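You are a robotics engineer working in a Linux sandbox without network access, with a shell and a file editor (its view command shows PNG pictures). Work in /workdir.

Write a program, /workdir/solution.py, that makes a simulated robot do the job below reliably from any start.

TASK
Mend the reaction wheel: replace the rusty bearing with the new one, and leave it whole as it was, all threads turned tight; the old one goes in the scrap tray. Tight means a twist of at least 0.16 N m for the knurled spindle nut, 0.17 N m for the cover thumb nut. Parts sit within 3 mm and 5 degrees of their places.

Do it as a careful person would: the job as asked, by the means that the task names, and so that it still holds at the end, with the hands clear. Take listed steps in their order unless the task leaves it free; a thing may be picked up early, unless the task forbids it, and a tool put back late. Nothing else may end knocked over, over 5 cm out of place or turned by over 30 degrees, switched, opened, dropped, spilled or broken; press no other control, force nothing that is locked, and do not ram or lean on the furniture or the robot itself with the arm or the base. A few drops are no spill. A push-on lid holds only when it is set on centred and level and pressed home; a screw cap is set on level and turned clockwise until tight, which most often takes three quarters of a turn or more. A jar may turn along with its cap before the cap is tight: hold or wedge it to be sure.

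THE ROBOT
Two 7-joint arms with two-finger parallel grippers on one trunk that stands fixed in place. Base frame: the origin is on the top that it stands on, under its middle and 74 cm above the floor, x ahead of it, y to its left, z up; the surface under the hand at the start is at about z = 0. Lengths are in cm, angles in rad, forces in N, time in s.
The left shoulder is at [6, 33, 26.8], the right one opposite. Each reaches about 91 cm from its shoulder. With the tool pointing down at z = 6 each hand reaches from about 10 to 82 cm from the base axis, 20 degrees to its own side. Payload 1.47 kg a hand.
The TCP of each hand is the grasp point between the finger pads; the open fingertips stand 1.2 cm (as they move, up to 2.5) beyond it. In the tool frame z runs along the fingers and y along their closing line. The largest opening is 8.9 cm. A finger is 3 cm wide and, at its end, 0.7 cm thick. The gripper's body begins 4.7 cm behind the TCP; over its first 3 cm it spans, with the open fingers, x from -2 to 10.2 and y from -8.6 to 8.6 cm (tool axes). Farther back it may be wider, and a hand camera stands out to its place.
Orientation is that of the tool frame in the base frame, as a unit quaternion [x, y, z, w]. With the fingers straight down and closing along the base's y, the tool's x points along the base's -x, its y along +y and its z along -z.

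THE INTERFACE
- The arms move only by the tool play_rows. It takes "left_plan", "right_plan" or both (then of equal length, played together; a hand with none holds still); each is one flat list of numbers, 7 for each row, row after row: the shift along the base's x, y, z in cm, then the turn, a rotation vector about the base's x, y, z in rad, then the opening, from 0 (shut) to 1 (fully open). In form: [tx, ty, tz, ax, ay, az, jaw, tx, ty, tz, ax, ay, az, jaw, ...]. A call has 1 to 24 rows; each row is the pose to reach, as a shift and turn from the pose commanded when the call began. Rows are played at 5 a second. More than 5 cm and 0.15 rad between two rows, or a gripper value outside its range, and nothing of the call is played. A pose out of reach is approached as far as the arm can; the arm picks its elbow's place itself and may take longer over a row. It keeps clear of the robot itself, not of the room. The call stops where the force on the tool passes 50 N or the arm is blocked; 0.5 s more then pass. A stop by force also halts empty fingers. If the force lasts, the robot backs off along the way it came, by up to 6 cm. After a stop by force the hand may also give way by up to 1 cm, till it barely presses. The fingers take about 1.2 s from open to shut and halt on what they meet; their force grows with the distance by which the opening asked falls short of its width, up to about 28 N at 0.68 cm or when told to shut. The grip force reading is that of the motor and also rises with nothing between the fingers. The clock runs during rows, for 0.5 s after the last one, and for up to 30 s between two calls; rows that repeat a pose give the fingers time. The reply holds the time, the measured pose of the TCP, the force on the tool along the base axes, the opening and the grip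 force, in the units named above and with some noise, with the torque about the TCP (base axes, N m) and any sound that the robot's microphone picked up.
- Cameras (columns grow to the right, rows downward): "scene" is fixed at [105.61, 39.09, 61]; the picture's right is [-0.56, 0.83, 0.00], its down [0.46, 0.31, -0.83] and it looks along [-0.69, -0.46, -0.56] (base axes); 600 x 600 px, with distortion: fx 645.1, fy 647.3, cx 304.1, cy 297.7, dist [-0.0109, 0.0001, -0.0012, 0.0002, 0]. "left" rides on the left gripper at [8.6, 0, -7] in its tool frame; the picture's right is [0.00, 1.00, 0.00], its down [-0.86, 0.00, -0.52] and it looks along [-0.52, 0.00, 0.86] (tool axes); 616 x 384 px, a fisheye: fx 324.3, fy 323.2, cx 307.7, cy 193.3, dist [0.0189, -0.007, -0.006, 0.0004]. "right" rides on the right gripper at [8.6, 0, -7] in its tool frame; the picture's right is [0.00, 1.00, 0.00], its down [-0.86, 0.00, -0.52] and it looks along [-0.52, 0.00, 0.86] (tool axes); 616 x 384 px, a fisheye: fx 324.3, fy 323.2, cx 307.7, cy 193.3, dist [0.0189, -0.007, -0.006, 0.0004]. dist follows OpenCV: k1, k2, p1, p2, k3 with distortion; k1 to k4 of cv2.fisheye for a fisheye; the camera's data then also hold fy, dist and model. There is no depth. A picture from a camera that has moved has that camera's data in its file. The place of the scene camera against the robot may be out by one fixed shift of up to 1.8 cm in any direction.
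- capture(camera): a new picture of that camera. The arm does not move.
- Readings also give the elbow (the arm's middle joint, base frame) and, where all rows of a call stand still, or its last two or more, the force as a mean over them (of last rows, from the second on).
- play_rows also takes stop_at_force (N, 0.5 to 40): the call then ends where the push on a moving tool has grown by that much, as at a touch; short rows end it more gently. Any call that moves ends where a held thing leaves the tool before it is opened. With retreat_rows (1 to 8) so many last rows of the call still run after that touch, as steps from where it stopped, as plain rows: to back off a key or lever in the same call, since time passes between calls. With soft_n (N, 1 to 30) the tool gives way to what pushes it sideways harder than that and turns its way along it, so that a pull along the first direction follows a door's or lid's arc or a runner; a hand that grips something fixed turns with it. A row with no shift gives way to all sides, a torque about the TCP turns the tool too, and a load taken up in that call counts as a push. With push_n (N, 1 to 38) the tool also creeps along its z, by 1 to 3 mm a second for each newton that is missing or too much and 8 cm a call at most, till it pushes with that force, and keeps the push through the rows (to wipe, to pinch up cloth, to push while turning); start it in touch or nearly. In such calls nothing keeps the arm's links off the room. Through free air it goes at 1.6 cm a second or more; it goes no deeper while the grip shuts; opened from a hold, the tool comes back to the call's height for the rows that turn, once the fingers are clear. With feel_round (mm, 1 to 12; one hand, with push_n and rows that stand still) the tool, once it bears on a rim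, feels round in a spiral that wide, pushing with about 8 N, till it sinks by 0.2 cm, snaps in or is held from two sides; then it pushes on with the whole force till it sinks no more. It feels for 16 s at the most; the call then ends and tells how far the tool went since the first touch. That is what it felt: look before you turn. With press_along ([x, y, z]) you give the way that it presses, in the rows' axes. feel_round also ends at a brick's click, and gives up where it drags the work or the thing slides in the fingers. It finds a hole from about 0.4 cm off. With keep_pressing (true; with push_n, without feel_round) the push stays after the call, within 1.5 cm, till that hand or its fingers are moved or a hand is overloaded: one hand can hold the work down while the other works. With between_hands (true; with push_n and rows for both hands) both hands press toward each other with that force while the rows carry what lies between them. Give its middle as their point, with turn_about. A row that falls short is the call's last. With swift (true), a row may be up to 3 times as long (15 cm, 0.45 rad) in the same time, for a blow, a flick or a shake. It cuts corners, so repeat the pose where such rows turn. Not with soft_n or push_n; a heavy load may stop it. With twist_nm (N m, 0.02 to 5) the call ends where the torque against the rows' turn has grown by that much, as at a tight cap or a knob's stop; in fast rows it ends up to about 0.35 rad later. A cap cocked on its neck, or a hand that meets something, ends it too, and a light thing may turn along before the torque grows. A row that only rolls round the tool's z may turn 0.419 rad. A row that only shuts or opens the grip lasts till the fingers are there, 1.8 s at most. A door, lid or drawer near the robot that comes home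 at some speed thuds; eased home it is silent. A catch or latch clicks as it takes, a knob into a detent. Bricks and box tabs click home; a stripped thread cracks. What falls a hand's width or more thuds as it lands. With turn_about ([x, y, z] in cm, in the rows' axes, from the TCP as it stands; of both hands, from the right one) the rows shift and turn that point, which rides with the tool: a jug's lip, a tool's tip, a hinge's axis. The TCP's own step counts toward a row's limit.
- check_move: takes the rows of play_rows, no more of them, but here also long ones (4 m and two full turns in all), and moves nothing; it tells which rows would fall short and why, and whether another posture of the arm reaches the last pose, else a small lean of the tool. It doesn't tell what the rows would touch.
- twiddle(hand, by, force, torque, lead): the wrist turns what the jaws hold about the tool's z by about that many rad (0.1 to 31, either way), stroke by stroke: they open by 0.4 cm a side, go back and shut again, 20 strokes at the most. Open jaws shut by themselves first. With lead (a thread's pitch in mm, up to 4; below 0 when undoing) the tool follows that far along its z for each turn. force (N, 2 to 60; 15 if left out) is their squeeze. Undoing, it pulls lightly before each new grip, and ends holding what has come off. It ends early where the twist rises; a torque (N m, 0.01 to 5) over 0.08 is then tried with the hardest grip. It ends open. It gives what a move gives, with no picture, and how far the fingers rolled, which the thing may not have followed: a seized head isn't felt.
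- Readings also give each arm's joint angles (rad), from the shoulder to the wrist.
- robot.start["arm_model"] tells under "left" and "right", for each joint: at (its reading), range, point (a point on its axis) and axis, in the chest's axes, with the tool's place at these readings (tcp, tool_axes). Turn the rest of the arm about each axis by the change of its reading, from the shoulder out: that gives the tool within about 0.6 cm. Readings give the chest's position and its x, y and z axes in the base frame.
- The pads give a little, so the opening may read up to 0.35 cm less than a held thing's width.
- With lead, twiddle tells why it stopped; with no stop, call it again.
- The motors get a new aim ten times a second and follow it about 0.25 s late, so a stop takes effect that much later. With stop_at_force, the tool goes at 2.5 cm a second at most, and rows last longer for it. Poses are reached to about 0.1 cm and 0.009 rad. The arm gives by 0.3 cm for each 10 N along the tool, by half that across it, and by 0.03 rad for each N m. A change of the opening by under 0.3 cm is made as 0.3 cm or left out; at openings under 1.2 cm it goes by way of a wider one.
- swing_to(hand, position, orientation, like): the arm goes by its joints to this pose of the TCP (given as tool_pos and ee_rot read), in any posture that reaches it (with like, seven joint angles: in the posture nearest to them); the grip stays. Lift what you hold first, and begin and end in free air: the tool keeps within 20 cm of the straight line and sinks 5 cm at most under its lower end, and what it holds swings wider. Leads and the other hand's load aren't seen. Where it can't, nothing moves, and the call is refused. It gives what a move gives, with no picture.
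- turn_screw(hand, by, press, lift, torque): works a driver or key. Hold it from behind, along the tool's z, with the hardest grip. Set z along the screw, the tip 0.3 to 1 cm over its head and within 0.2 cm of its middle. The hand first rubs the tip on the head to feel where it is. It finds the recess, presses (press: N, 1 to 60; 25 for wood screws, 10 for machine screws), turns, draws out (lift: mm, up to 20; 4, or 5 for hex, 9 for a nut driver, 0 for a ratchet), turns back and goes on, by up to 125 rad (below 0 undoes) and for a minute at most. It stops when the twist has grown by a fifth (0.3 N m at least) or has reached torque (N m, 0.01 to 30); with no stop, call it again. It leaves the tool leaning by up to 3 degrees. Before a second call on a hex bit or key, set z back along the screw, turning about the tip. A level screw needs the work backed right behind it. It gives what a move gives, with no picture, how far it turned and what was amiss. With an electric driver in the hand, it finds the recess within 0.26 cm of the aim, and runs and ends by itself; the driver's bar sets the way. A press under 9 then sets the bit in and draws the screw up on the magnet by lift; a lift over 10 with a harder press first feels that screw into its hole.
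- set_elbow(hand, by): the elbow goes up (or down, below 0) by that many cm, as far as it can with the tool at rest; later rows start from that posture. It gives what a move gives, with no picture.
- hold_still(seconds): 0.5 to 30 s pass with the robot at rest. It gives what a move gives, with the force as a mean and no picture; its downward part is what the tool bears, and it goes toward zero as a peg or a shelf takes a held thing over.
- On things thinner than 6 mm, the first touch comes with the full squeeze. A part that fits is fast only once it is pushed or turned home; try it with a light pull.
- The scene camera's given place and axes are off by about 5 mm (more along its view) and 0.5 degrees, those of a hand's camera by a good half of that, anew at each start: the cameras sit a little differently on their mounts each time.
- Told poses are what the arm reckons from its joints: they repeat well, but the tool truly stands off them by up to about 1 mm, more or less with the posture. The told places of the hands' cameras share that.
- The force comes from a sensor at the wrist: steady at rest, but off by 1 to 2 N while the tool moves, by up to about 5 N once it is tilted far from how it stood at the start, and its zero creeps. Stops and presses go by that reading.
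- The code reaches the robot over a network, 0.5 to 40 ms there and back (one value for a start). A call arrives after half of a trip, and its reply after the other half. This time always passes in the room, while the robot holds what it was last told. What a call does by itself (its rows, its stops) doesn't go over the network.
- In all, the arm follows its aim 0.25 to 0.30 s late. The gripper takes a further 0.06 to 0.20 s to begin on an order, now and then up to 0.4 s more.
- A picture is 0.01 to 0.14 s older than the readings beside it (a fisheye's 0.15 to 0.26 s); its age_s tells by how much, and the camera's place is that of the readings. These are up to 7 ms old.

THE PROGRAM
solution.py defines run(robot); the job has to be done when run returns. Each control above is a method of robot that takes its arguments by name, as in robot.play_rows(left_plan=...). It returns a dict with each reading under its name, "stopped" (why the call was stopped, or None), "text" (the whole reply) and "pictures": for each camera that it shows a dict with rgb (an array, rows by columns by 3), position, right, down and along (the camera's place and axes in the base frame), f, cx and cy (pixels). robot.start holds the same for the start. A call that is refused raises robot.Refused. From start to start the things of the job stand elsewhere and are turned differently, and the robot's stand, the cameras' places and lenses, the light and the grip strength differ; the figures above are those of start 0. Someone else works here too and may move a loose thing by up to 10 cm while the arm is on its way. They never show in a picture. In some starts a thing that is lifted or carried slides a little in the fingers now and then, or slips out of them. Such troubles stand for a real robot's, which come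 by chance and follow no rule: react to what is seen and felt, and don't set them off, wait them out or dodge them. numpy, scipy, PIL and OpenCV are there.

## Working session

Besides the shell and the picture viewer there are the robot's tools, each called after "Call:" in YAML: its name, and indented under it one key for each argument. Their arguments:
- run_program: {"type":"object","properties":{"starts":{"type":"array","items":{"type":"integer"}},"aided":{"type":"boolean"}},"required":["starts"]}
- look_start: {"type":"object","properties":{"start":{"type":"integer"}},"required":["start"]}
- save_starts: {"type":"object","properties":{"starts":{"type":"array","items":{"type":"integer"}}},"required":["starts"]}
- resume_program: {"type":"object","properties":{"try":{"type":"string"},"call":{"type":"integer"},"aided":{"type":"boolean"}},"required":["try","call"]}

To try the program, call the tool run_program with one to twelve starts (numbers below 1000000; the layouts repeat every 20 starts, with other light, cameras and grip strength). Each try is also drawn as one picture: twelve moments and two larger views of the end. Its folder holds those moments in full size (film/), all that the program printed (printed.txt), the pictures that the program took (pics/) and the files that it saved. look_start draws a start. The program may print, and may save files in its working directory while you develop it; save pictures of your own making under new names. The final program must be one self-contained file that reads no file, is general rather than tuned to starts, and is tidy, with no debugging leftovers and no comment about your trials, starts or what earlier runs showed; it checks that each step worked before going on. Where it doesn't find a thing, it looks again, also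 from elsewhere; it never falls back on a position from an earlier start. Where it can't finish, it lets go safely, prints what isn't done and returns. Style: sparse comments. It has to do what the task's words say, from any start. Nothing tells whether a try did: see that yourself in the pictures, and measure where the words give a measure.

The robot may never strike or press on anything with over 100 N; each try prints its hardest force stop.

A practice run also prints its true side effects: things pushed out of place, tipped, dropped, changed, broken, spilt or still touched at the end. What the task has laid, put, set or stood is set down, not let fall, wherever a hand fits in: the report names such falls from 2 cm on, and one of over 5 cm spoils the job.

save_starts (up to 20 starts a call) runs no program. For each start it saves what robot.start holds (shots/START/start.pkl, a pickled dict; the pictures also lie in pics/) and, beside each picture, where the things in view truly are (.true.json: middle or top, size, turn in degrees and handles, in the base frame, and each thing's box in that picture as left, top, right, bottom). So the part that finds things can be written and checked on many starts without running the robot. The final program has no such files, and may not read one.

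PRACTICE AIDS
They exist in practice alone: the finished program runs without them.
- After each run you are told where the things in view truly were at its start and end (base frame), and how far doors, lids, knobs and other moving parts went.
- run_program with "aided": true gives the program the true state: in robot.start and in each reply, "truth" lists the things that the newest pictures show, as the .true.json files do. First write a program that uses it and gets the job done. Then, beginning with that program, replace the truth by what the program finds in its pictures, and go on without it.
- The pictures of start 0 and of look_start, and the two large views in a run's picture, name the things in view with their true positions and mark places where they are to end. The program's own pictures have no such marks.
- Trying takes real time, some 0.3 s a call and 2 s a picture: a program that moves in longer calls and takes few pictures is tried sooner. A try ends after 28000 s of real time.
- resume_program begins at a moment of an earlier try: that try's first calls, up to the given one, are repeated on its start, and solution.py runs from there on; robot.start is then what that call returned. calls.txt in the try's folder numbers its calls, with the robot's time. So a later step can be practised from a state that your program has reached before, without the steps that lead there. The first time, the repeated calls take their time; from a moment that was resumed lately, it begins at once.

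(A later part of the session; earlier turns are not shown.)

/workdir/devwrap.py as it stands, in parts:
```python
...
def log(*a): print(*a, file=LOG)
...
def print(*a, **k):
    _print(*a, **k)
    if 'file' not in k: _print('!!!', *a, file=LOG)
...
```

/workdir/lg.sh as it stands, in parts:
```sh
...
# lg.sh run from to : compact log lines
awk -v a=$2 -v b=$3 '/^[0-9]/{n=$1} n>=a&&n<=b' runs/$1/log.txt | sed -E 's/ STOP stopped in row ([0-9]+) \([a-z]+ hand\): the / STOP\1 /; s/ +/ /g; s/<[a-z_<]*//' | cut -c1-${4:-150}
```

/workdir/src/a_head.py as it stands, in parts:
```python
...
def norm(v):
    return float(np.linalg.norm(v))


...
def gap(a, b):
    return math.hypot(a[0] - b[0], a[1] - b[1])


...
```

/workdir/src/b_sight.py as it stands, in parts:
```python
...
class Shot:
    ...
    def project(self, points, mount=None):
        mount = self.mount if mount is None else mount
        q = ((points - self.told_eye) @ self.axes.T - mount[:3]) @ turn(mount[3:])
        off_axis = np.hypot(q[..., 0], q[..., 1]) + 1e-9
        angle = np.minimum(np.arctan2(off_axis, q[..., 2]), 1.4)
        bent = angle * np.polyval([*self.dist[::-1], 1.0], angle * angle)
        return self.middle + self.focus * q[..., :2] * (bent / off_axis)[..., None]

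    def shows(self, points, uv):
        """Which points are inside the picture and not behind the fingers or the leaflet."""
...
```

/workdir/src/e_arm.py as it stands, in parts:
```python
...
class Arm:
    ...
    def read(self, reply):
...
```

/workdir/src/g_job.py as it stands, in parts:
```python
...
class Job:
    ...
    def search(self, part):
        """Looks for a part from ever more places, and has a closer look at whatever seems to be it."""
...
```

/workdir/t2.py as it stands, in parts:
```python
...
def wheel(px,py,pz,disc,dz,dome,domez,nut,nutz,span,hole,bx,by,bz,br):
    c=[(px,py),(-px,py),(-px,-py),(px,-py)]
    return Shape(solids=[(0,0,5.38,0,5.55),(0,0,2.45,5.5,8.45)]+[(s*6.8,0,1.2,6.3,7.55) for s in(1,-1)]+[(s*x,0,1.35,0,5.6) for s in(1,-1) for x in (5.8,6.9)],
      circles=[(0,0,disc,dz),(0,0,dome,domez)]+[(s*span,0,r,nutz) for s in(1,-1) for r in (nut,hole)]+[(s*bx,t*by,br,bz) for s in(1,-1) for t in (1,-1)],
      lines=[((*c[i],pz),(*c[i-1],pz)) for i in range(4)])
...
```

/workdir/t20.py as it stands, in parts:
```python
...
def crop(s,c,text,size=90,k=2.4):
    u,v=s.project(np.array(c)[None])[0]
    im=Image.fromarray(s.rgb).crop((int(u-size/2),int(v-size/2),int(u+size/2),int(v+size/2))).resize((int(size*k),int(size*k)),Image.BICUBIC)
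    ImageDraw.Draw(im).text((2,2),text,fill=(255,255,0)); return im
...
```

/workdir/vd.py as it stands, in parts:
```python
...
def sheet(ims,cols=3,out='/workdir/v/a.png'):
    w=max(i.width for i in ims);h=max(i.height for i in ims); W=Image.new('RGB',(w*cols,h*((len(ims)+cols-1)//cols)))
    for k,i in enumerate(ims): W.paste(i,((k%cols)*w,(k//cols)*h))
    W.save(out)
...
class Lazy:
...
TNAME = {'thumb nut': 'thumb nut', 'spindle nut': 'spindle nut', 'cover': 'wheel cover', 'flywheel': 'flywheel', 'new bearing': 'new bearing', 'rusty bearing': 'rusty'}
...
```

```bash
cd /workdir; for s in 300 301 302 303 304 305 306 307 308 312 313 317; do echo "=== $s"; grep -E "DROP|XX|!!!|survey|calibrated" runs/039_start$s/log.txt | sed -E 's/ off row 0//; s/merits.*//' | cut -c1-130 | uniq -c | awk '{c=$1; $1=""; printf "%s%s\n", (c>1? c"x":""), $0}' | grep -B1 -A0 -vE "XX ok|DROP" | grep -v '^--' ; done 2>&1 | cut -c1-140 | head -230
```

```text
=== 300
 1 1 l sweep<survey 3 [36.29 14.97 36.00] h-3.14 l0.000 F[0.2 -0.2 0.0] T[0.02 0.02 0.00] w8.88 j-2.42 e55
 1 1 r sweep<survey 3 [43.95 -14.19 35.98] h-3.14 l0.000 F[0.2 0.5 0.1] T[-0.07 0.03 0.00] w8.88 j-2.49 e55
 2 3 l sweep<survey 6 [32.75 24.69 35.99] h-2.60 l0.004 F[-0.2 -0.3 0.3] T[0.04 -0.02 -0.01] w8.88 j-2.03 e52
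 2 3 r sweep<survey 6 [32.72 -24.73 35.98] h2.60 l0.004 F[0.1 0.4 0.3] T[-0.05 0.02 0.00] w8.88 j-1.87 e50
 3 4 l pause<sweep<survey hold [32.75 24.66 35.95] h-2.60 l0.003 F[0.1 -0.2 0.1] T[0.01 0.03 -0.01] w8.88 j-2.03 e52
 5 5 l pause<sweep<survey hold [32.75 24.66 35.95] h-2.60 l0.003 F[0.1 -0.2 0.1] T[-0.02 0.05 -0.01] w8.88 j-2.03 e52
 7 7 l sweep<survey 5 [32.77 24.67 35.96] h-1.07 l0.003 F[0.0 -0.2 0.0] T[0.01 0.01 0.00] w8.88 j-0.72 e53
 7 7 r sweep<survey 5 [32.75 -24.75 35.99] h1.07 l0.003 F[0.1 0.3 0.1] T[-0.03 0.00 0.00] w8.88 j-0.59 e52
 8 8 l pause<sweep<survey hold [32.77 24.68 35.97] h-1.07 l0.000 F[-0.0 -0.1 -0.1] T[0.00 0.00 0.00] w8.88 j-0.72 e53
 10 9 l pause<sweep<survey hold [32.77 24.68 35.97] h-1.07 l0.000 F[-0.1 -0.1 -0.1] T[0.01 0.00 0.00] w8.88 j-0.72 e53
 12 10 l sweep<survey 5 [32.78 24.71 36.04] h0.47 l0.002 F[-0.3 0.3 0.2] T[-0.05 -0.05 -0.01] w8.88 j0.62 e52
 12 10 r sweep<survey 5 [32.75 -24.78 35.99] h-0.47 l0.000 F[0.0 0.3 0.0] T[-0.04 0.00 0.00] w8.88 j0.74 e53
 13 11 l pause<sweep<survey hold [32.78 24.71 36.03] h0.47 l0.002 F[-0.0 0.2 -0.1] T[-0.04 -0.01 -0.01] w8.88 j0.62 e52
 15 12 l pause<sweep<survey hold [32.78 24.71 36.04] h0.47 l0.002 F[-0.0 0.2 -0.0] T[-0.06 0.01 -0.01] w8.88 j0.62 e52
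 17 14 l sweep<survey 5 [32.77 24.67 35.98] h2.00 l0.002 F[-0.1 -0.2 -0.2] T[0.03 0.00 -0.01] w8.88 j1.92 e51
 17 14 r sweep<survey 5 [32.76 -24.76 35.97] h-2.00 l0.004 F[-0.1 0.1 0.0] T[-0.02 -0.01 0.00] w8.88 j2.07 e52
 18 15 l pause<sweep<survey hold [32.77 24.67 35.98] h2.00 l0.002 F[-0.0 -0.2 -0.2] T[0.05 -0.01 -0.01] w8.88 j1.92 e51
 20 16 l pause<sweep<survey hold [32.77 24.67 35.98] h2.00 l0.002 F[-0.0 -0.2 -0.3] T[0.03 0.01 -0.01] w8.88 j1.92 e51
 22 23 r survey 10 [28.93 -52.35 37.97] h-0.70 l0.004 F[-0.2 -0.1 0.4] T[0.02 -0.03 0.00] w8.88 j0.32 e52
 24 25 l travel<views_over<survey 10 [47.31 8.53 33.96] h1.67 l0.003 F[0.2 -0.3 -0.1] T[0.04 0.03 0.00] w8.88 j2.20 e56
 25 26 l pause<views_over<survey hold [47.30 8.52 33.97] h1.67 l0.003 F[0.1 -0.3 0.1] T[0.02 0.02 0.00] w8.88 j2.20 e56
 28 28 l travel<views_over<survey 7 [47.30 8.52 33.94] h0.21 l0.004 F[-0.1 -0.3 0.2] T[0.01 -0.03 0.00] w8.88 j0.76 e56
 29 30 l pause<views_over<survey hold [47.30 8.51 33.94] h0.22 l0.004 F[0.0 -0.2 -0.0] T[0.03 -0.02 -0.01] w8.88 j0.76 e56
 32 32 l travel<views_over<survey 7 [47.30 8.49 33.93] h-1.28 l0.004 F[-0.1 -0.1 -0.0] T[0.02 -0.01 -0.01] w8.88 j-0.74 e56
 33 33 l pause<views_over<survey hold [47.30 8.49 33.93] h-1.28 l0.004 F[-0.0 -0.2 -0.1] T[0.06 -0.01 -0.01] w8.88 j-0.74 e56
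 36 35 l travel<views_over<survey 7 [47.32 8.51 33.97] h-2.74 l0.003 F[-0.1 0.0 -0.1] T[0.01 0.00 0.00] w8.88 j-2.20 e56
 37 36 l pause<views_over<survey hold [47.31 8.50 33.97] h-2.74 l0.003 F[-0.1 0.0 -0.2] T[0.00 -0.01 -0.01] w8.88 j-2.20 e56
 calibrated left [0.210 -0.083 0.231 -0.007 0.001 -0.001] wheel [55.66 3.83 0.00] -180.0 err [0.16 0.13 -0.05] yaw -180.0 tilt 0
 survey tray [ 29.26 -13.77 0. ] new [67.26 2.53 0. ] leaflet (array([ 63.21, -11.5 , 0. ]), np.float64(4.9323889803846
 DROP thumb nut at [52.51 12.61 9.29] from wheel 9.3
12x !!! the thumb nut cannot be taken upright
 !!! XX FAILED thumb nut 2453
 DROP new bearing at [47.65 -11.19 8.13] from wheel 17.0
3x !!! the new bearing was not found
 !!! XX FAILED new bearing 291
 DROP spindle nut at [22.93 -9.70 7.22] from wheel 35.4
3x !!! the spindle nut was not found
 !!! XX FAILED spindle nut 398
=== 301
 1 1 l sweep<survey 3 [44.49 49.32 35.98] h3.14 l0.003 F[-0.2 0.0 0.1] T[0.00 -0.03 0.00] w8.89 j2.59 e56
 1 1 r sweep<survey 3 [46.25 0.03 35.96] h3.14 l0.000 F[-0.1 0.2 -0.3] T[-0.03 0.00 -0.02] w8.89 j-2.44 e54
 2 4 l sweep<survey 10 [32.66 24.77 36.00] h2.00 l0.002 F[-0.1 0.2 0.1] T[-0.04 -0.02 0.00] w8.89 j1.81 e49
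 2 4 r sweep<survey 10 [32.76 -24.74 35.99] h2.60 l0.002 F[0.1 0.0 -0.1] T[0.00 0.02 0.00] w8.89 j-2.29 e53
 3 5 l pause<sweep<survey hold [32.69 24.79 36.00] h2.00 l0.003 F[0.0 0.2 0.0] T[-0.03 0.02 0.00] w8.89 j1.81 e49
 5 6 l pause<sweep<survey hold [32.69 24.79 36.00] h2.00 l0.003 F[-0.0 0.2 0.0] T[-0.03 -0.01 0.01] w8.89 j1.81 e49
 7 8 l sweep<survey 5 [32.74 24.77 35.97] h0.47 l0.003 F[-0.1 0.2 0.1] T[-0.03 -0.03 0.00] w8.89 j0.54 e52
 7 8 r sweep<survey 5 [32.76 -24.69 35.97] h1.07 l0.003 F[0.3 0.0 -0.1] T[0.00 0.03 0.00] w8.89 j-0.95 e52
 8 8 l pause<sweep<survey hold [32.74 24.77 35.96] h0.47 l0.003 F[-0.2 0.1 0.1] T[0.00 -0.03 0.00] w8.89 j0.53 e52
 10 10 l pause<sweep<survey hold [32.74 24.77 35.96] h0.47 l0.003 F[-0.1 0.1 0.1] T[-0.02 -0.02 0.01] w8.89 j0.53 e52
 12 11 l sweep<survey 5 [32.73 24.72 35.99] h-1.07 l0.003 F[-0.1 0.3 -0.1] T[-0.05 -0.02 0.01] w8.89 j-0.79 e53
 12 11 r sweep<survey 5 [32.71 -24.72 35.99] h-0.47 l0.003 F[0.1 0.0 -0.2] T[-0.02 0.00 0.00] w8.89 j0.33 e50
 13 12 l pause<sweep<survey hold [32.73 24.70 35.97] h-1.07 l0.003 F[0.0 0.2 -0.1] T[-0.03 -0.01 0.01] w8.89 j-0.79 e53
 15 13 l pause<sweep<survey hold [32.74 24.70 35.97] h-1.07 l0.003 F[0.0 0.2 -0.1] T[-0.02 0.01 0.01] w8.89 j-0.79 e53
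 17 15 l sweep<survey 5 [32.73 24.75 35.95] h-2.60 l0.002 F[-0.1 0.1 0.0] T[-0.02 -0.01 0.01] w8.89 j-2.12 e52
 17 15 r sweep<survey 5 [32.75 -24.71 36.00] h-2.00 l0.002 F[0.5 0.1 0.1] T[-0.01 0.09 -0.02] w8.89 j1.56 e45
 18 16 l pause<sweep<survey hold [32.73 24.74 35.95] h-2.60 l0.002 F[-0.1 0.1 0.1] T[-0.01 -0.02 0.00] w8.89 j-2.12 e52
 20 17 l pause<sweep<survey hold [32.73 24.74 35.95] h-2.60 l0.002 F[-0.1 0.1 0.1] T[-0.02 0.00 0.00] w8.89 j-2.12 e52
 22 24 r survey 10 [28.91 -52.34 37.99] h-0.70 l0.003 F[0.4 -0.1 0.0] T[0.00 0.07 0.00] w8.89 j-0.06 e54
 24 25 l travel<views_over<survey 6 [29.75 20.76 34.04] h-2.68 l0.003 F[0.1 0.0 -0.2] T[-0.01 -0.02 0.00] w8.89 j-2.07 e51
 25 26 l pause<views_over<survey hold [29.75 20.76 34.04] h-2.68 l0.003 F[-0.1 0.1 0.1] T[-0.03 -0.02 0.01] w8.89 j-2.07 e51
 28 28 l travel<views_over<survey 7 [29.79 20.74 33.98] h-1.23 l0.004 F[-0.1 -0.1 0.1] T[0.02 0.00 0.01] w8.89 j-0.85 e52
 29 30 l pause<views_over<survey hold [29.79 20.74 33.98] h-1.23 l0.004 F[-0.0 0.0 0.1] T[-0.01 0.00 0.00] w8.89 j-0.85 e52
 32 32 l travel<views_over<survey 7 [29.75 20.75 33.98] h0.27 l0.002 F[-0.2 0.1 -0.0] T[-0.02 -0.01 0.00] w8.89 j0.43 e50
 33 33 l pause<views_over<survey hold [29.76 20.75 33.97] h0.27 l0.002 F[-0.1 0.1 -0.0] T[-0.02 -0.02 0.00] w8.89 j0.43 e50
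 36 35 l travel<views_over<survey 7 [29.74 20.74 34.01] h1.72 l0.004 F[-0.1 -0.0 0.1] T[-0.01 -0.01 0.01] w8.89 j1.59 e46
 37 36 l pause<views_over<survey hold [29.74 20.74 34.01] h1.72 l0.004 F[-0.0 0.1 0.1] T[0.01 0.00 0.01] w8.89 j1.59 e46
 calibrated left [-0.046 -0.228 -0.501 -0.008 0.002 0.001] wheel [29.58 20.58 0.00] -135.0 err [-0.02 -0.02 -0.05] yaw -135.0 ti
 survey tray [14.78 -3.82 0. ] new [54.38 34.58 0. ] leaflet (array([44.84, 16.02, 0. ]), np.float64(-0.6453981633974482))
 DROP thumb nut at [20.35 8.25 8.14] from wheel 15.4
8x !!! the thumb nut cannot be taken upright
 !!! the thumb nut slipped out of the fingers
3x !!! the thumb nut cannot be taken upright
 !!! XX FAILED thumb nut 2397
=== 302
 1 1 l sweep<survey 1 [37.49 11.32 35.98] h3.14 l0.000 F[-0.2 0.2 -0.3] T[-0.03 -0.03 0.00] w8.88 j-2.47 e56
 1 1 r sweep<survey 1 [33.10 -20.85 36.05] h3.14 l0.004 F[-0.1 -0.1 -0.2] T[0.02 -0.01 -0.01] w8.88 j-2.41 e52
 2 2 l sweep<survey 6 [32.68 24.72 36.03] h-2.60 l0.003 F[0.1 -0.2 -0.1] T[0.04 0.02 0.00] w8.88 j-2.12 e52
 2 2 r sweep<survey 6 [32.75 -24.74 36.02] h2.60 l0.004 F[0.0 0.2 0.1] T[-0.02 0.00 -0.01] w8.88 j-2.01 e51
 3 4 l pause<sweep<survey hold [32.71 24.69 36.04] h-2.60 l0.004 F[0.1 -0.2 -0.1] T[0.03 0.00 0.00] w8.88 j-2.12 e52
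 5 4 l pause<sweep<survey hold [32.71 24.69 36.04] h-2.60 l0.004 F[0.1 -0.2 -0.1] T[0.02 0.00 0.01] w8.88 j-2.12 e52
 7 6 l sweep<survey 5 [32.74 24.68 35.99] h-1.07 l0.004 F[-0.1 0.1 0.0] T[-0.01 -0.01 0.00] w8.88 j-0.79 e53
 7 6 r sweep<survey 5 [32.79 -24.72 36.04] h1.07 l0.000 F[-0.3 -0.3 0.1] T[0.04 -0.05 0.00] w8.88 j-0.70 e53
 8 7 l pause<sweep<survey hold [32.74 24.69 36.01] h-1.07 l0.002 F[-0.1 -0.0 -0.1] T[0.01 -0.03 0.00] w8.88 j-0.79 e53
 10 8 l pause<sweep<survey hold [32.74 24.69 36.00] h-1.07 l0.002 F[-0.1 -0.0 -0.1] T[0.00 -0.01 0.00] w8.88 j-0.79 e53
 12 10 l sweep<survey 5 [32.74 24.70 36.07] h0.47 l0.004 F[0.1 -0.1 0.0] T[0.02 0.02 0.00] w8.88 j0.55 e52
 12 10 r sweep<survey 5 [32.78 -24.73 36.03] h-0.47 l0.004 F[-0.4 -0.1 0.4] T[0.01 -0.05 -0.01] w8.88 j0.64 e52
 13 11 l pause<sweep<survey hold [32.74 24.71 36.06] h0.47 l0.006 F[0.1 -0.1 -0.0] T[0.02 0.03 0.00] w8.88 j0.54 e52
 15 12 l pause<sweep<survey hold [32.74 24.71 36.06] h0.47 l0.006 F[0.1 -0.1 0.0] T[0.02 0.01 0.00] w8.88 j0.54 e52
 17 13 l sweep<survey 5 [32.75 24.75 36.02] h2.00 l0.003 F[-0.2 0.1 0.1] T[-0.01 -0.03 0.00] w8.88 j1.82 e49
 17 13 r sweep<survey 5 [32.75 -24.73 36.04] h-2.01 l0.002 F[-0.5 -0.3 0.1] T[0.05 -0.08 0.00] w8.88 j1.96 e51
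 18 14 l pause<sweep<survey hold [32.74 24.77 36.00] h2.00 l0.004 F[-0.0 0.0 0.0] T[-0.01 -0.02 0.00] w8.88 j1.82 e49
 20 15 l pause<sweep<survey hold [32.74 24.77 36.00] h2.00 l0.004 F[-0.0 0.0 0.0] T[0.00 -0.01 0.00] w8.88 j1.82 e49
 22 22 l survey 10 [28.89 52.37 38.02] h0.70 l0.006 F[0.1 -0.3 -0.2] T[0.05 0.01 0.01] w8.88 j0.11 e54
 24 24 r travel<views_over<survey 10 [44.30 -4.02 34.00] h-1.55 l0.004 F[-0.0 -0.3 0.0] T[0.07 -0.01 -0.01] w8.88 j2.20 e56
 25 25 r pause<views_over<survey hold [44.29 -4.01 34.01] h-1.55 l0.004 F[-0.2 -0.4 0.4] T[0.04 -0.04 0.00] w8.88 j2.20 e56
 28 27 r travel<views_over<survey 7 [44.28 -3.97 34.01] h-0.10 l0.004 F[-0.1 -0.2 0.5] T[0.06 -0.05 -0.01] w8.88 j0.76 e56
 29 28 r pause<views_over<survey hold [44.27 -3.97 34.01] h-0.10 l0.004 F[-0.2 -0.3 0.5] T[0.04 -0.03 0.00] w8.88 j0.76 e56
 32 30 r travel<views_over<survey 7 [44.25 -4.00 34.00] h1.40 l0.000 F[-0.2 -0.1 0.3] T[0.02 -0.06 -0.01] w8.88 j-0.75 e56
 33 31 r pause<views_over<survey hold [44.25 -3.99 34.01] h1.40 l0.000 F[-0.3 -0.1 0.4] T[0.03 -0.05 -0.01] w8.88 j-0.74 e56
 36 33 r travel<views_over<survey 7 [44.25 -4.00 34.01] h2.85 l0.002 F[-0.7 -0.2 0.3] T[0.05 -0.10 0.00] w8.88 j-2.20 e56
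 37 34 r pause<views_over<survey hold [44.25 -4.00 34.01] h2.85 l0.002 F[-0.6 -0.3 0.2] T[0.04 -0.08 0.00] w8.88 j-2.19 e56
 calibrated right [0.239 -0.090 0.125 -0.000 -0.000 -0.001] wheel [44.47 -3.86 0.00] 0.2 err [-0.03 -0.16 -0.05] yaw 0.0 tilt 0
 survey tray [74.87 -9.06 0. ] new [25.77 5.04 0. ] leaflet (array([55.93, 16.63, 0. ]), np.float64(1.5107963267948965))
 DROP thumb nut at [31.70 16.53 7.90] from wheel 24.1
12x !!! no way to get the hand there
 !!! XX FAILED thumb nut 41
 DROP thumb nut at [39.21 14.34 9.53] from wheel 18.9
12x !!! no way to get the hand there
 !!! XX FAILED thumb nut 41
 DROP spindle nut at [31.07 20.66 6.82] from wheel 27.9
2x !!! the fingers missed the spindle nut
 !!! the spindle nut was not found
2x !!! the fingers missed the spindle nut
 !!! the spindle nut was not found
 !!! XX FAILED spindle nut 505
=== 303
 1 1 l sweep<survey 1 [34.64 40.73 36.02] h3.14 l0.000 F[-0.1 -0.3 0.0] T[0.04 -0.02 0.00] w8.88 j2.65 e53
 1 1 r sweep<survey 1 [46.33 -1.25 35.94] h3.14 l0.000 F[-0.2 0.1 -0.3] T[-0.02 -0.01 0.01] w8.88 j-2.45 e55
 2 4 l sweep<survey 10 [32.68 24.77 36.03] h2.00 l0.002 F[-0.1 0.1 -0.2] T[-0.01 -0.01 0.00] w8.88 j1.99 e51
 2 4 r sweep<survey 10 [32.75 -24.72 36.01] h2.60 l0.004 F[0.0 -0.1 0.2] T[0.01 0.01 0.00] w8.88 j-2.31 e53
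 3 5 l pause<sweep<survey hold [32.70 24.78 36.02] h2.00 l0.002 F[-0.0 0.1 -0.2] T[-0.01 0.00 0.00] w8.88 j1.99 e51
 5 6 l pause<sweep<survey hold [32.70 24.78 36.02] h2.00 l0.002 F[-0.0 0.0 -0.2] T[-0.01 -0.02 0.00] w8.88 j1.99 e51
 7 7 l sweep<survey 5 [32.71 24.76 36.00] h0.47 l0.004 F[0.0 -0.2 0.0] T[0.03 0.01 0.00] w8.88 j0.68 e53
 7 7 r sweep<survey 5 [32.75 -24.70 35.97] h1.07 l0.002 F[0.1 -0.1 0.0] T[0.01 0.00 0.00] w8.88 j-0.98 e52
 8 8 l pause<sweep<survey hold [32.71 24.75 36.01] h0.47 l0.004 F[-0.1 -0.2 0.0] T[0.03 0.00 0.00] w8.88 j0.68 e52
 10 9 l pause<sweep<survey hold [32.71 24.76 36.01] h0.47 l0.004 F[-0.0 -0.2 -0.0] T[0.04 0.01 0.00] w8.88 j0.68 e52
 12 11 l sweep<survey 5 [32.71 24.76 36.00] h-1.07 l0.002 F[0.1 -0.4 0.2] T[0.06 0.02 0.00] w8.88 j-0.67 e52
 12 11 r sweep<survey 5 [32.76 -24.72 35.93] h-0.47 l0.002 F[0.1 -0.1 0.1] T[0.01 0.01 -0.01] w8.88 j0.31 e50
 13 12 l pause<sweep<survey hold [32.72 24.77 36.00] h-1.07 l0.004 F[0.0 -0.3 0.0] T[0.04 0.02 0.00] w8.88 j-0.66 e52
 15 13 l pause<sweep<survey hold [32.72 24.77 36.00] h-1.07 l0.004 F[0.0 -0.3 0.0] T[0.06 -0.01 0.00] w8.88 j-0.66 e52
 17 15 l sweep<survey 5 [32.68 24.75 36.05] h-2.60 l0.004 F[-0.1 -0.3 -0.1] T[0.04 -0.01 0.00] w8.88 j-1.97 e51
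 17 15 r sweep<survey 5 [32.76 -24.69 36.01] h-2.00 l0.002 F[0.1 -0.2 0.3] T[0.02 0.02 0.00] w8.88 j1.52 e44
 18 16 l pause<sweep<survey hold [32.68 24.74 36.05] h-2.59 l0.004 F[0.0 -0.3 -0.1] T[0.04 -0.02 0.00] w8.88 j-1.97 e51
 20 17 l pause<sweep<survey hold [32.68 24.74 36.05] h-2.59 l0.004 F[0.0 -0.3 -0.1] T[0.04 0.01 0.00] w8.88 j-1.97 e51
 22 26 l survey 24 [30.19 50.44 37.81] h0.45 l0.004 F[-0.1 -0.1 0.0] T[0.02 -0.02 0.00] w8.88 j0.07 e53
 23 26 l survey 2 [28.89 52.32 37.97] h0.70 l0.004 F[-0.2 -0.4 0.2] T[0.06 -0.03 0.00] w8.88 j0.24 e53
 26 32 r travel<views_over<survey 13 [21.09 10.72 33.96] h-0.96 l0.002 F[-0.1 0.2 -0.2] T[0.02 -0.03 0.00] w8.88 j2.16 e56
 27 33 r pause<views_over<survey hold [21.09 10.72 33.96] h-0.96 l0.002 F[-0.2 -0.1 0.1] T[0.01 -0.02 0.00] w8.88 j2.16 e56
 30 35 r travel<views_over<survey 7 [21.04 10.77 33.97] h0.49 l0.002 F[-0.1 -0.1 0.2] T[0.03 0.01 -0.01] w8.88 j0.71 e56
 31 36 r pause<views_over<survey hold [21.04 10.77 33.97] h0.49 l0.003 F[-0.0 -0.1 0.0] T[0.02 0.00 -0.01] w8.88 j0.72 e56
 34 38 r travel<views_over<survey 7 [21.01 10.79 33.96] h1.99 l0.002 F[-0.2 -0.3 0.2] T[0.03 -0.02 -0.01] w8.88 j-0.78 e56
 35 39 r pause<views_over<survey hold [21.01 10.79 33.96] h1.99 l0.002 F[-0.2 -0.1 0.3] T[0.01 -0.02 -0.01] w8.88 j-0.78 e56
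 38 41 r travel<views_over<survey 7 [21.06 10.74 33.97] h-2.84 l0.004 F[0.0 0.1 0.1] T[0.01 0.00 -0.01] w8.88 j-2.23 e56
 39 42 r pause<views_over<survey hold [21.06 10.74 33.97] h-2.84 l0.004 F[-0.1 -0.1 0.1] T[0.01 -0.01 0.00] w8.88 j-2.23 e56
 calibrated right [0.275 -0.222 0.016 -0.003 -0.000 -0.001] wheel [21.44 10.44 0.00] -90.2 err [0.14 -0.06 -0.05] yaw -90.0 tilt
 survey tray [ 18.64 -21.96 0. ] new [21.34 26.24 0. ] leaflet (array([41.37, 2.09, 0. ]), np.float64(-0.039999999999999
 DROP thumb nut at [13.60 3.25 7.61] from wheel 10.6
 !!! the fingers met something at the thumb nut
 !!! the thumb nut was not found
 !!! the thumb nut lay so that the hand could not take it
6x !!! the thumb nut cannot be taken upright
 !!! XX FAILED thumb nut 1466
 DROP spindle nut at [28.51 -0.27 8.61] from wheel 12.8
 !!! the fingers missed the spindle nut
 DROP spindle nut at [39.04 5.90 7.50] from wheel 18.2
 !!! the spindle nut was not found
 !!! the fingers missed the spindle nut
 !!! the spindle nut was not found
 !!! the spindle nut slipped out of the fingers
 !!! the spindle nut was not found
 !!! XX FAILED spindle nut 561
=== 304
 1 1 l sweep<survey 3 [47.64 41.65 35.99] h-3.14 l0.002 F[-0.2 -0.1 0.0] T[0.00 -0.02 0.00] w8.88 j2.68 e55
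 1 1 r sweep<survey 3 [46.26 -0.09 36.01] h3.14 l0.000 F[0.0 -0.2 0.2] T[0.03 -0.01 -0.01] w8.88 j-2.43 e54
 2 4 l sweep<survey 10 [32.70 24.73 35.92] h2.00 l0.006 F[-0.1 -0.1 0.0] T[0.01 -0.02 0.00] w8.88 j1.77 e48
 2 4 r sweep<survey 10 [32.71 -24.69 36.03] h2.60 l0.004 F[0.7 -0.2 0.2] T[0.04 0.10 0.00] w8.88 j-2.31 e53
 3 5 l pause<sweep<survey hold [32.73 24.75 35.93] h2.00 l0.004 F[-0.0 -0.0 0.1] T[0.02 0.01 0.00] w8.88 j1.77 e48
 5 6 l pause<sweep<survey hold [32.73 24.75 35.93] h2.00 l0.006 F[-0.0 -0.0 0.1] T[-0.01 -0.01 0.00] w8.88 j1.77 e48
 7 8 l sweep<survey 5 [32.73 24.72 35.96] h0.47 l0.002 F[-0.2 -0.1 0.2] T[0.01 -0.03 0.00] w8.88 j0.49 e52
 7 8 r sweep<survey 5 [32.71 -24.70 36.06] h1.07 l0.006 F[0.2 -0.1 0.2] T[0.03 0.03 0.00] w8.88 j-0.99 e52
 8 8 l pause<sweep<survey hold [32.72 24.72 35.96] h0.47 l0.002 F[-0.2 -0.1 0.1] T[0.00 -0.01 0.00] w8.88 j0.50 e52
 10 10 l pause<sweep<survey hold [32.72 24.72 35.95] h0.47 l0.002 F[-0.1 -0.1 0.1] T[0.02 -0.02 0.00] w8.88 j0.50 e52
 12 11 l sweep<survey 5 [32.73 24.70 36.00] h-1.07 l0.004 F[-0.1 -0.1 0.0] T[0.02 -0.01 0.00] w8.88 j-0.83 e53
 12 11 r sweep<survey 5 [32.71 -24.68 35.98] h-0.47 l0.004 F[0.1 -0.2 0.2] T[0.02 0.03 0.00] w8.88 j0.29 e49
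 13 12 l pause<sweep<survey hold [32.73 24.69 36.01] h-1.07 l0.003 F[-0.0 -0.1 0.1] T[0.01 0.00 0.00] w8.88 j-0.82 e53
 15 13 l pause<sweep<survey hold [32.73 24.69 36.01] h-1.07 l0.003 F[-0.1 -0.1 0.1] T[0.02 -0.01 0.00] w8.88 j-0.82 e53
 17 15 l sweep<survey 5 [32.73 24.73 36.01] h-2.60 l0.004 F[-0.1 -0.2 0.0] T[0.02 -0.01 0.00] w8.88 j-2.15 e52
 17 15 r sweep<survey 5 [32.75 -24.70 36.00] h-2.00 l0.004 F[0.1 -0.3 0.2] T[0.04 0.01 0.00] w8.88 j1.51 e44
 18 16 l pause<sweep<survey hold [32.73 24.72 36.01] h-2.60 l0.004 F[-0.1 -0.1 0.1] T[0.01 0.00 0.00] w8.88 j-2.15 e52
 20 17 l pause<sweep<survey hold [32.73 24.73 36.01] h-2.60 l0.004 F[-0.1 -0.1 0.1] T[0.02 -0.02 0.00] w8.88 j-2.15 e52
 22 24 r survey 10 [28.93 -52.35 37.98] h-0.70 l0.004 F[-0.4 -0.2 0.3] T[0.02 -0.06 0.00] w8.88 j-0.10 e54
 24 26 l travel<views_over<survey 7 [29.51 13.51 34.02] h-2.89 l0.003 F[0.1 -0.2 -0.1] T[0.00 0.00 0.00] w8.88 j-2.17 e54
 25 27 l pause<views_over<survey hold [29.51 13.51 34.03] h-2.89 l0.003 F[-0.1 -0.0 0.2] T[-0.02 -0.03 0.00] w8.88 j-2.17 e54
 28 29 l travel<views_over<survey 7 [29.51 13.51 33.98] h-1.44 l0.003 F[-0.2 -0.1 0.2] T[0.03 -0.03 0.00] w8.88 j-0.88 e53
 29 30 l pause<views_over<survey hold [29.51 13.52 33.97] h-1.44 l0.003 F[-0.2 -0.1 0.2] T[-0.02 -0.02 0.00] w8.88 j-0.88 e53
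 32 32 l travel<views_over<survey 7 [29.48 13.49 34.00] h0.06 l0.004 F[-0.2 0.0 0.2] T[0.00 -0.02 0.00] w8.88 j0.44 e52
 33 33 l pause<views_over<survey hold [29.48 13.50 33.99] h0.06 l0.004 F[-0.1 -0.0 0.2] T[0.00 -0.02 0.00] w8.88 j0.44 e52
 36 35 l travel<views_over<survey 7 [29.48 13.51 34.00] h1.51 l0.003 F[-0.2 -0.0 0.2] T[0.01 -0.03 -0.01] w8.88 j1.66 e49
 37 36 l pause<views_over<survey hold [29.48 13.52 34.00] h1.51 l0.003 F[-0.1 -0.0 0.1] T[-0.01 -0.01 -0.01] w8.88 j1.66 e49
 calibrated left [0.083 -0.123 0.164 0.005 0.004 0.003] wheel [29.62 13.65 0.00] -135.2 err [0.02 0.05 -0.05] yaw -135.0 tilt 0
 survey tray [16.82 -7.55 0. ] new [35.82 26.15 0. ] leaflet (array([44.77, 9.42, 0. ]), np.float64(-0.8253981633974482))
 DROP thumb nut at [37.58 22.90 9.10] from wheel 12.2
4x !!! the thumb nut cannot be taken upright
 DROP thumb nut at [14.83 -14.70 7.75] from wheel 32.0
 !!! the thumb nut lay so that the hand could not take it
 DROP spindle nut at [32.64 25.41 9.41] from wheel 12.1
2x !!! the spindle nut was not found
 !!! the fingers missed the spindle nut
=== 305
 1 1 l sweep<survey 1 [36.43 39.03 35.93] h3.14 l0.002 F[-0.2 0.3 -0.2] T[-0.04 -0.03 0.00] w8.89 j2.76 e53
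 1 1 r sweep<survey 1 [39.06 2.33 36.05] h3.14 l0.002 F[-0.1 -0.1 0.0] T[0.01 -0.02 0.00] w8.89 j-2.32 e56
 2 3 l sweep<survey 10 [32.71 24.79 35.97] h2.00 l0.004 F[-0.2 0.3 -0.2] T[-0.04 -0.02 0.00] w8.89 j2.04 e52
 2 3 r sweep<survey 10 [32.70 -24.73 35.93] h2.61 l0.004 F[-0.1 0.0 0.1] T[0.00 -0.02 0.00] w8.89 j-2.22 e52
 3 4 l pause<sweep<survey hold [32.71 24.77 35.97] h2.00 l0.004 F[-0.3 0.5 -0.0] T[-0.07 -0.03 0.00] w8.89 j2.04 e52
 5 6 l pause<sweep<survey hold [32.71 24.77 35.97] h2.00 l0.004 F[-0.3 0.5 -0.0] T[-0.07 -0.04 0.00] w8.89 j2.04 e52
 7 7 l sweep<survey 5 [32.73 24.77 35.98] h0.47 l0.002 F[0.3 0.0 -0.1] T[0.01 0.06 0.00] w8.89 j0.71 e53
 7 7 r sweep<survey 5 [32.75 -24.72 36.02] h1.07 l0.003 F[-0.1 -0.1 -0.1] T[0.01 -0.02 0.01] w8.89 j-0.87 e53
 8 8 l pause<sweep<survey hold [32.72 24.78 35.99] h0.47 l0.002 F[0.2 0.1 -0.0] T[-0.02 0.03 0.00] w8.89 j0.72 e53
 10 9 l pause<sweep<survey hold [32.72 24.78 35.99] h0.47 l0.002 F[0.2 0.2 -0.0] T[-0.01 0.03 0.00] w8.89 j0.72 e53
 12 11 l sweep<survey 5 [32.72 24.79 35.99] h-1.07 l0.006 F[-0.4 0.1 0.3] T[-0.01 -0.06 0.00] w8.89 j-0.62 e52
 12 11 r sweep<survey 5 [32.75 -24.72 36.04] h-0.47 l0.003 F[0.0 0.2 0.0] T[-0.04 0.00 0.01] w8.89 j0.45 e51
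 13 12 l pause<sweep<survey hold [32.72 24.78 35.98] h-1.07 l0.006 F[-0.4 0.1 0.3] T[-0.03 -0.06 0.00] w8.89 j-0.62 e52
 15 13 l pause<sweep<survey hold [32.72 24.78 35.98] h-1.07 l0.006 F[-0.4 0.1 0.3] T[-0.02 -0.06 0.00] w8.89 j-0.62 e52
 17 14 l sweep<survey 5 [32.73 24.80 35.97] h-2.61 l0.000 F[-0.3 0.3 0.0] T[-0.04 -0.04 0.00] w8.89 j-1.91 e50
 17 14 r sweep<survey 5 [32.76 -24.75 35.99] h-2.00 l0.002 F[-0.1 -0.1 0.0] T[0.02 -0.01 0.01] w8.89 j1.69 e47
 18 16 l pause<sweep<survey hold [32.72 24.80 35.98] h-2.61 l0.002 F[-0.4 0.3 -0.1] T[-0.02 -0.04 0.00] w8.89 j-1.91 e50
 20 16 l pause<sweep<survey hold [32.72 24.80 35.98] h-2.61 l0.002 F[-0.3 0.3 -0.0] T[-0.04 -0.04 0.00] w8.89 j-1.91 e50
 22 23 r survey 10 [28.96 -52.34 37.94] h-0.70 l0.006 F[-0.1 -0.1 0.0] T[0.01 -0.01 0.00] w8.89 j0.02 e54
 24 25 l travel<views_over<survey 7 [26.45 15.26 34.01] h-2.91 l0.004 F[0.2 0.0 -0.1] T[-0.01 -0.01 0.00] w8.89 j-1.94 e51
 25 26 l pause<views_over<survey hold [26.45 15.26 34.02] h-2.91 l0.004 F[-0.0 0.1 0.1] T[-0.04 0.00 0.00] w8.89 j-1.94 e51
 28 28 l travel<views_over<survey 7 [26.45 15.24 33.99] h-1.47 l0.002 F[-0.3 0.3 0.1] T[-0.07 -0.04 0.00] w8.89 j-0.71 e52
 29 29 l pause<views_over<survey hold [26.45 15.24 33.99] h-1.47 l0.002 F[-0.3 0.5 0.1] T[-0.05 -0.03 0.00] w8.89 j-0.71 e52
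 32 32 l travel<views_over<survey 7 [26.47 15.24 33.98] h0.03 l0.004 F[-0.1 0.3 0.3] T[-0.05 -0.02 0.00] w8.89 j0.58 e51
 33 32 l pause<views_over<survey hold [26.47 15.23 33.98] h0.03 l0.004 F[0.0 0.4 0.2] T[-0.04 -0.01 0.00] w8.89 j0.58 e51
 36 34 l travel<views_over<survey 7 [26.50 15.26 33.99] h1.49 l0.004 F[-0.3 0.2 -0.1] T[-0.03 -0.04 0.00] w8.89 j1.79 e50
 37 36 l pause<views_over<survey hold [26.50 15.26 33.98] h1.48 l0.004 F[-0.3 0.1 -0.2] T[-0.03 -0.06 0.00] w8.89 j1.79 e50
 calibrated left [-0.181 0.064 0.256 -0.001 -0.000 0.001] wheel [26.26 15.43 0.00] -89.8 err [-0.04 -0.07 -0.05] yaw -90.0 tilt
 survey tray [ 23.46 -18.17 0. ] new [36.66 18.93 0. ] leaflet (array([44.58, 21.82, 0. ]), np.float64(-0.059999999999999
 DROP thumb nut at [23.81 3.35 8.04] from wheel 12.3
```

```bash
cd /workdir; cat > ev.py <<'E'
import sys,glob,re,itertools
for d in sorted(glob.glob(f'/workdir/runs/{sys.argv[1]}_start*')):
    if len(sys.argv)>2 and d.split('start')[-1] not in sys.argv[2:]: continue
    out=[];n=0
    for l in open(d+'/log.txt'):
        if l[0].isdigit(): n=int(l.split()[0]); continue
        if 'DROP' in l: out.append('\n  %d DROP '%n+re.sub(r' off row 0|from wheel.*','',l.strip()[5:]))
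        elif l.startswith('!!!'): out.append(l[4:].strip().replace('the ','')[:60])
        elif l.startswith('END'): out.append('\n  '+l.strip())
    txt='; '.join((f'{c}x ' if (c:=len(list(g)))>1 else '')+k for k,g in itertools.groupby(out))
    lines=txt.split('\n'); ok=[l for l in lines if re.search(r'\] ?; XX ok',l)]
    print('==',d.split('/')[-1],'plain ok:',len(ok)); print('\n'.join(l[:330] for l in lines if l not in ok and l.strip()))
E
python3 ev.py 039
```

```text
== 039_start300 plain ok: 3
  84 DROP thumb nut at [52.51 12.61 9.29] ; 12x thumb nut cannot be taken upright; XX FAILED thumb nut 2453; 
  2804 DROP new bearing at [47.65 -11.19 8.13] ; 3x new bearing was not found; XX FAILED new bearing 291; 
  3158 DROP spindle nut at [22.93 -9.70 7.22] ; 3x spindle nut was not found; XX FAILED spindle nut 398; 
  END calls 3562 real 4518 cpu 406
== 039_start301 plain ok: 8
  304 DROP thumb nut at [20.35 8.25 8.14] ; 8x thumb nut cannot be taken upright; thumb nut slipped out of fingers; 3x thumb nut cannot be taken upright; XX FAILED thumb nut 2397; 
  END calls 3202 real 4306 cpu 288
== 039_start302 plain ok: 4
  150 DROP thumb nut at [31.70 16.53 7.90] ; 12x no way to get hand there; XX FAILED thumb nut 41; 
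  229 DROP thumb nut at [39.21 14.34 9.53] ; 12x no way to get hand there; XX FAILED thumb nut 41; 
  504 DROP spindle nut at [31.07 20.66 6.82] ; 2x fingers missed spindle nut; spindle nut was not found; 2x fingers missed spindle nut; spindle nut was not found; XX FAILED spindle nut 505; 
  END calls 1018 real 1845 cpu 207
== 039_start303 plain ok: 5
  181 DROP thumb nut at [13.60 3.25 7.61] ; fingers met something at thumb nut; thumb nut was not found; thumb nut lay so that hand could not take it; 6x thumb nut cannot be taken upright; XX FAILED thumb nut 1466; 
  2075 DROP spindle nut at [28.51 -0.27 8.61] ; fingers missed spindle nut; XX ok spindle nut 78; 
  2156 DROP spindle nut at [39.04 5.90 7.50] ; spindle nut was not found; fingers missed spindle nut; spindle nut was not found; spindle nut slipped out of fingers; spindle nut was not found; XX FAILED spindle nut 561; 
  END calls 2723 real 3789 cpu 349
== 039_start304 plain ok: 7
  87 DROP thumb nut at [37.58 22.90 9.10] ; 4x thumb nut cannot be taken upright; XX ok thumb nut 851; 
  942 DROP thumb nut at [14.83 -14.70 7.75] ; thumb nut lay so that hand could not take it; XX ok thumb nut 380; 
  1892 DROP spindle nut at [32.64 25.41 9.41] ; 2x spindle nut was not found; fingers missed spindle nut; XX ok spindle nut 484; 
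  END calls 2444 real 3245 cpu 278
== 039_start305 plain ok: 7
  253 DROP thumb nut at [23.81 3.35 8.04] ; 12x thumb nut cannot be taken upright; XX FAILED thumb nut 2448; 
  2950 DROP new bearing at [39.06 3.98 6.64] ; 3x new bearing was not found; XX FAILED new bearing 310; 
  3413 DROP spindle nut at [18.20 17.15 8.91] ; fingers met something at spindle nut; spindle nut lay so that hand could not take it; 10x no way to get hand there; XX FAILED spindle nut 375; 
  END calls 3795 real 4623 cpu 391
== 039_start306 plain ok: 5
  246 DROP thumb nut at [30.66 -7.42 8.58] ; 12x no way to get hand there; XX FAILED thumb nut 39; 
  477 DROP new bearing at [27.63 -3.21 8.60] ; 12x no way to get hand there; XX FAILED new bearing 41; 
  670 DROP spindle nut at [28.13 -6.96 8.40] ; 12x no way to get hand there; XX FAILED spindle nut 41; 
  END calls 718 real 1295 cpu 87
== 039_start307 plain ok: 6
  203 DROP thumb nut at [16.49 4.88 8.78] ; fingers missed thumb nut; thumb nut lay so that hand could not take it; XX ok thumb nut 164; 
  370 DROP thumb nut at [-3.05 9.21 9.64] ; 12x thumb nut cannot be taken upright; XX FAILED thumb nut 2426; 
  3033 DROP new bearing at [11.49 -20.33 6.75] ; 12x no way to get hand there; XX FAILED new bearing 49; 
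  END calls 3315 real 4451 cpu 280
== 039_start308 plain ok: 4
  87 DROP thumb nut at [31.04 -1.36 9.53] ; 12x thumb nut cannot be taken upright; XX FAILED thumb nut 2453; 
  2621 DROP thumb nut at [43.43 -3.40 8.35] ; 12x no way to get hand there; XX FAILED thumb nut 41; 
  2920 DROP spindle nut at [51.62 -8.90 7.07] ; spindle nut was not found; 8x spindle nut cannot be taken upright; XX FAILED spindle nut 1866; 
  END calls 4794 real 5612 cpu 474
== 039_start312 plain ok: 1
  84 DROP thumb nut at [39.93 -3.16 8.28] ; 9x thumb nut lay so that hand could not take it; 3x no way to get hand there; XX FAILED thumb nut 402; 
  522 DROP thumb nut at [39.58 -4.65 9.35] ; 3x thumb nut was not found; XX FAILED thumb nut 282; 
  824 DROP new bearing at [21.97 2.16 8.70] ; fingers missed new bearing; XX ok new bearing 79; 
  1011 DROP spindle nut at [44.24 -3.93 8.31] ; spindle nut was not found; fingers missed spindle nut; 2x spindle nut was not found; XX FAILED spindle nut 455; 
  END calls 1473 real 2358 cpu 292
== 039_start313 plain ok: 3
  86 DROP thumb nut at [1.50 -13.61 8.28] ; 12x thumb nut cannot be taken upright; XX FAILED thumb nut 2600; 
  3046 DROP new bearing at [19.54 -8.87 8.68] ; new bearing was not found; fingers missed new bearing; new bearing was not found; 3x no way to get hand there; XX FAILED new bearing 402; 
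  3509 DROP spindle nut at [21.57 -11.38 8.96] ; spindle nut was not found; fingers missed spindle nut; 2x spindle nut was not found; XX FAILED spindle nut 394; 
  END calls 3909 real 4829 cpu 446
== 039_start317 plain ok: 3
  85 DROP thumb nut at [23.18 4.42 8.39] ; 12x thumb nut cannot be taken upright; XX FAILED thumb nut 2463; 
  2683 DROP thumb nut at [56.54 27.55 7.67] ; 12x no way to get hand there; XX FAILED thumb nut 39; 
  2807 DROP new bearing at [20.45 24.82 8.31] ; left arm met something; 11x no way to get hand there; XX FAILED new bearing 204; 
  3121 DROP spindle nut at [13.06 1.03 9.10] ; 12x no way to get hand there; XX FAILED spindle nut 115; 
  END calls 3243 real 4241 cpu 320
```

```bash
cd /workdir; cat > t30.py <<'E'
exec(open('/workdir/vd.py').read())
import re
cases=[]
for d in sorted(glob.glob('/workdir/runs/039_start*')):
    n=0;cur=None
    for l in open(d+'/log.txt'):
        if l[0].isdigit(): n=int(l.split()[0]); continue
        if 'DROP' in l: cur=dict(run=d.split('/')[-1],a=n,part=re.search(r'DROP (.*) off',l).group(1),at=np.array(eval(re.search(r'\[.*\]',l).group(0).replace(' ',','))),msgs=[])
        elif l.startswith('!!!') and cur:
            if 'XX' in l:
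                cur['b']=n; cur['ok']='XX ok' in l
                if cur['msgs'] and not all('upright' in m or 'slipped' in m for m in cur['msgs']): cases.append(cur)
                cur=None
            else: cur['msgs'].append(l[4:].strip())
pickle.dump(cases,open('/tmp/cases39.pkl','wb'))
ims=[]
for i,c in enumerate(cases):
    L=Lazy(c['run']); ks=[m['k'] for m in L.M if c['a']<m['n']<=c['b']]
    best=None;seen=[]
    for k in ks:
        T=[t for t in L.M[k]['truth'] or [] if TNAME[c['part']] in t['name'] and 'centre' in t and not(c['part']=='thumb nut' and abs(t['centre'][2]-6.6)<0.1)]
        if T:
            t=min(T,key=lambda t:gap(t['centre'],c['at'])); seen.append((k,t))
    print(i,c['run'],c['part'],'ok' if c['ok'] else 'FAIL','calls',c['a'],c['b'],'shots',ks[:1],ks[-1:],'seen',len(seen),[(k,t['centre'],t['tilt']) for k,t in seen[:1]+seen[-1:]],c['msgs'][0][:40])
    if seen:
        P=np.array(seen[0][1]['centre'])
        cand=[(norm(L.M[k]['eye']-P),k) for k,t in seen[:9] if gap(t['centre'],P)<1]
        for _,k in sorted(cand):
            s=L[k]
            if s is None: continue
            uv=s.project(P[None])[0]
            if s.shows(P[None],uv[None])[0]:
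                im=Image.fromarray(s.rgb).crop((int(uv[0]-80),int(uv[1]-60),int(uv[0]+80),int(uv[1]+60))).resize((320,240),Image.BICUBIC); ImageDraw.Draw(im).text((3,3),f"{i} {c['run'][-3:]} {c['part']} {c['msgs'][0][-14:]}",fill=(255,255,0)); ims.append(im); break
sheet(ims,5)
E
timeout 500 python3 t30.py
```

```text
0 039_start300 new bearing FAIL calls 2804 3094 shots [305] [372] seen 68 [(305, [44.2, -15.1, 1.6], 40), (372, [44.2, -15.1, 1.6], 40)] the new bearing was not found
1 039_start300 spindle nut FAIL calls 3158 3555 shots [376] [464] seen 88 [(376, [17.7, -6.6, 0.8], 180), (464, [62.4, 20.8, 1.4], 90)] the spindle nut was not found
2 039_start302 thumb nut FAIL calls 150 191 shots [25] [30] seen 6 [(25, [38.3, 16.0, 1.0], 180), (30, [38.3, 16.0, 1.0], 180)] no way to get the hand there
3 039_start302 thumb nut FAIL calls 229 270 shots [31] [36] seen 6 [(31, [37.9, 16.1, 1.0], 180), (36, [37.9, 16.1, 1.0], 180)] no way to get the hand there
4 039_start302 spindle nut FAIL calls 504 1008 shots [69] [172] seen 5 [(71, [37.2, 23.3, 1.1], 180), (163, [37.3, 23.4, 1.1], 180)] the fingers missed the spindle nut
5 039_start303 thumb nut FAIL calls 181 1646 shots [27] [202] seen 176 [(27, [11.8, 0.8, 1.2], 90), (202, [21.4, -8.4, 1.2], 90)] the fingers met something at the thumb n
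6 039_start303 spindle nut ok calls 2075 2153 shots [249] [262] seen 14 [(249, [28.5, -0.3, 0.8], 0), (262, [22.8, -3.4, 0.8], 0)] the fingers missed the spindle nut
7 039_start303 spindle nut FAIL calls 2156 2716 shots [263] [366] seen 100 [(263, [29.4, 2.7, 1.4], 90), (366, [34.0, 2.8, 1.4], 90)] the spindle nut was not found
8 039_start304 thumb nut ok calls 942 1322 shots [106] [125] seen 20 [(106, [17.5, -13.3, 1.2], 90), (125, [44.1, 22.1, 1.0], 0)] the thumb nut lay so that the hand could
9 039_start304 spindle nut ok calls 1892 2376 shots [192] [298] seen 83 [(192, [32.2, 26.0, 1.4], 90), (275, [32.2, 26.0, 1.4], 90)] the spindle nut was not found
10 039_start305 new bearing FAIL calls 2950 3259 shots [320] [390] seen 71 [(320, [43.2, 2.1, 1.7], 133), (390, [43.2, 2.1, 1.7], 133)] the new bearing was not found
11 039_start305 spindle nut FAIL calls 3413 3788 shots [408] [471] seen 54 [(408, [11.0, 26.6, 1.4], 90), (471, [11.0, 26.6, 1.4], 90)] the fingers met something at the spindle
12 039_start306 thumb nut FAIL calls 246 285 shots [37] [42] seen 6 [(37, [26.5, -11.4, 1.1], 51), (42, [26.5, -11.4, 1.1], 51)] no way to get the hand there
13 039_start306 new bearing FAIL calls 477 518 shots [62] [67] seen 6 [(62, [28.7, -9.8, 0.7], 180), (67, [28.7, -9.8, 0.7], 180)] no way to get the hand there
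14 039_start306 spindle nut FAIL calls 670 711 shots [78] [83] seen 6 [(78, [30.4, -8.0, 1.5], 137), (83, [30.4, -8.0, 1.5], 137)] no way to get the hand there
15 039_start307 thumb nut ok calls 203 367 shots [26] [48] seen 23 [(26, [18.3, 3.3, 1.2], 90), (48, [23.2, -4.3, 1.0], 0)] the fingers missed the thumb nut
16 039_start307 new bearing FAIL calls 3033 3082 shots [331] [336] seen 6 [(331, [11.9, -28.6, 0.7], 0), (336, [11.9, -28.6, 0.7], 0)] no way to get the hand there
17 039_start308 thumb nut FAIL calls 2621 2662 shots [281] [286] seen 6 [(281, [44.7, -1.2, 1.2], 54), (286, [44.7, -1.2, 1.2], 54)] no way to get the hand there
18 039_start308 spindle nut FAIL calls 2920 4785 shots [322] [539] seen 218 [(322, [51.6, -9.0, 0.8], 180), (539, [63.3, 20.6, 1.4], 90)] the spindle nut was not found
19 039_start312 thumb nut FAIL calls 84 486 shots [16] [78] seen 51 [(16, [45.8, -4.2, 1.0], 180), (72, [45.9, -4.3, 1.0], 180)] the thumb nut lay so that the hand could
20 039_start312 thumb nut FAIL calls 522 803 shots [79] [143] seen 65 [(79, [40.9, -4.3, 1.0], 180), (143, [40.9, -4.3, 1.0], 180)] the thumb nut was not found
21 039_start312 new bearing ok calls 824 903 shots [146] [159] seen 14 [(146, [21.5, -1.1, 0.7], 0), (159, [15.3, 6.4, 0.7], 0)] the fingers missed the new bearing
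22 039_start312 spindle nut FAIL calls 1011 1465 shots [171] [274] seen 95 [(171, [44.5, -6.3, 1.5], 129), (274, [44.5, -6.3, 1.5], 129)] the spindle nut was not found
23 039_start313 new bearing FAIL calls 3046 3448 shots [317] [406] seen 90 [(317, [20.9, -6.3, 1.6], 90), (406, [20.9, -6.3, 1.6], 90)] the new bearing was not found
24 039_start313 spindle nut FAIL calls 3509 3902 shots [409] [497] seen 20 [(409, [29.0, -10.9, 1.7], 90), (497, [29.0, -10.9, 1.7], 90)] the spindle nut was not found
25 039_start317 thumb nut FAIL calls 2683 2722 shots [285] [290] seen 6 [(285, [57.4, 27.0, 1.2], 41), (290, [57.4, 27.0, 1.2], 41)] no way to get the hand there
26 039_start317 new bearing FAIL calls 2807 3011 shots [302] [308] seen 7 [(302, [13.0, 27.1, 0.7], 0), (308, [13.0, 27.1, 0.7], 0)] the left arm met something
27 039_start317 spindle nut FAIL calls 3121 3236 shots [318] [341] seen 18 [(319, [6.0, -1.8, 0.8], 180), (340, [6.0, -1.8, 0.8], 180)] no way to get the hand there
```

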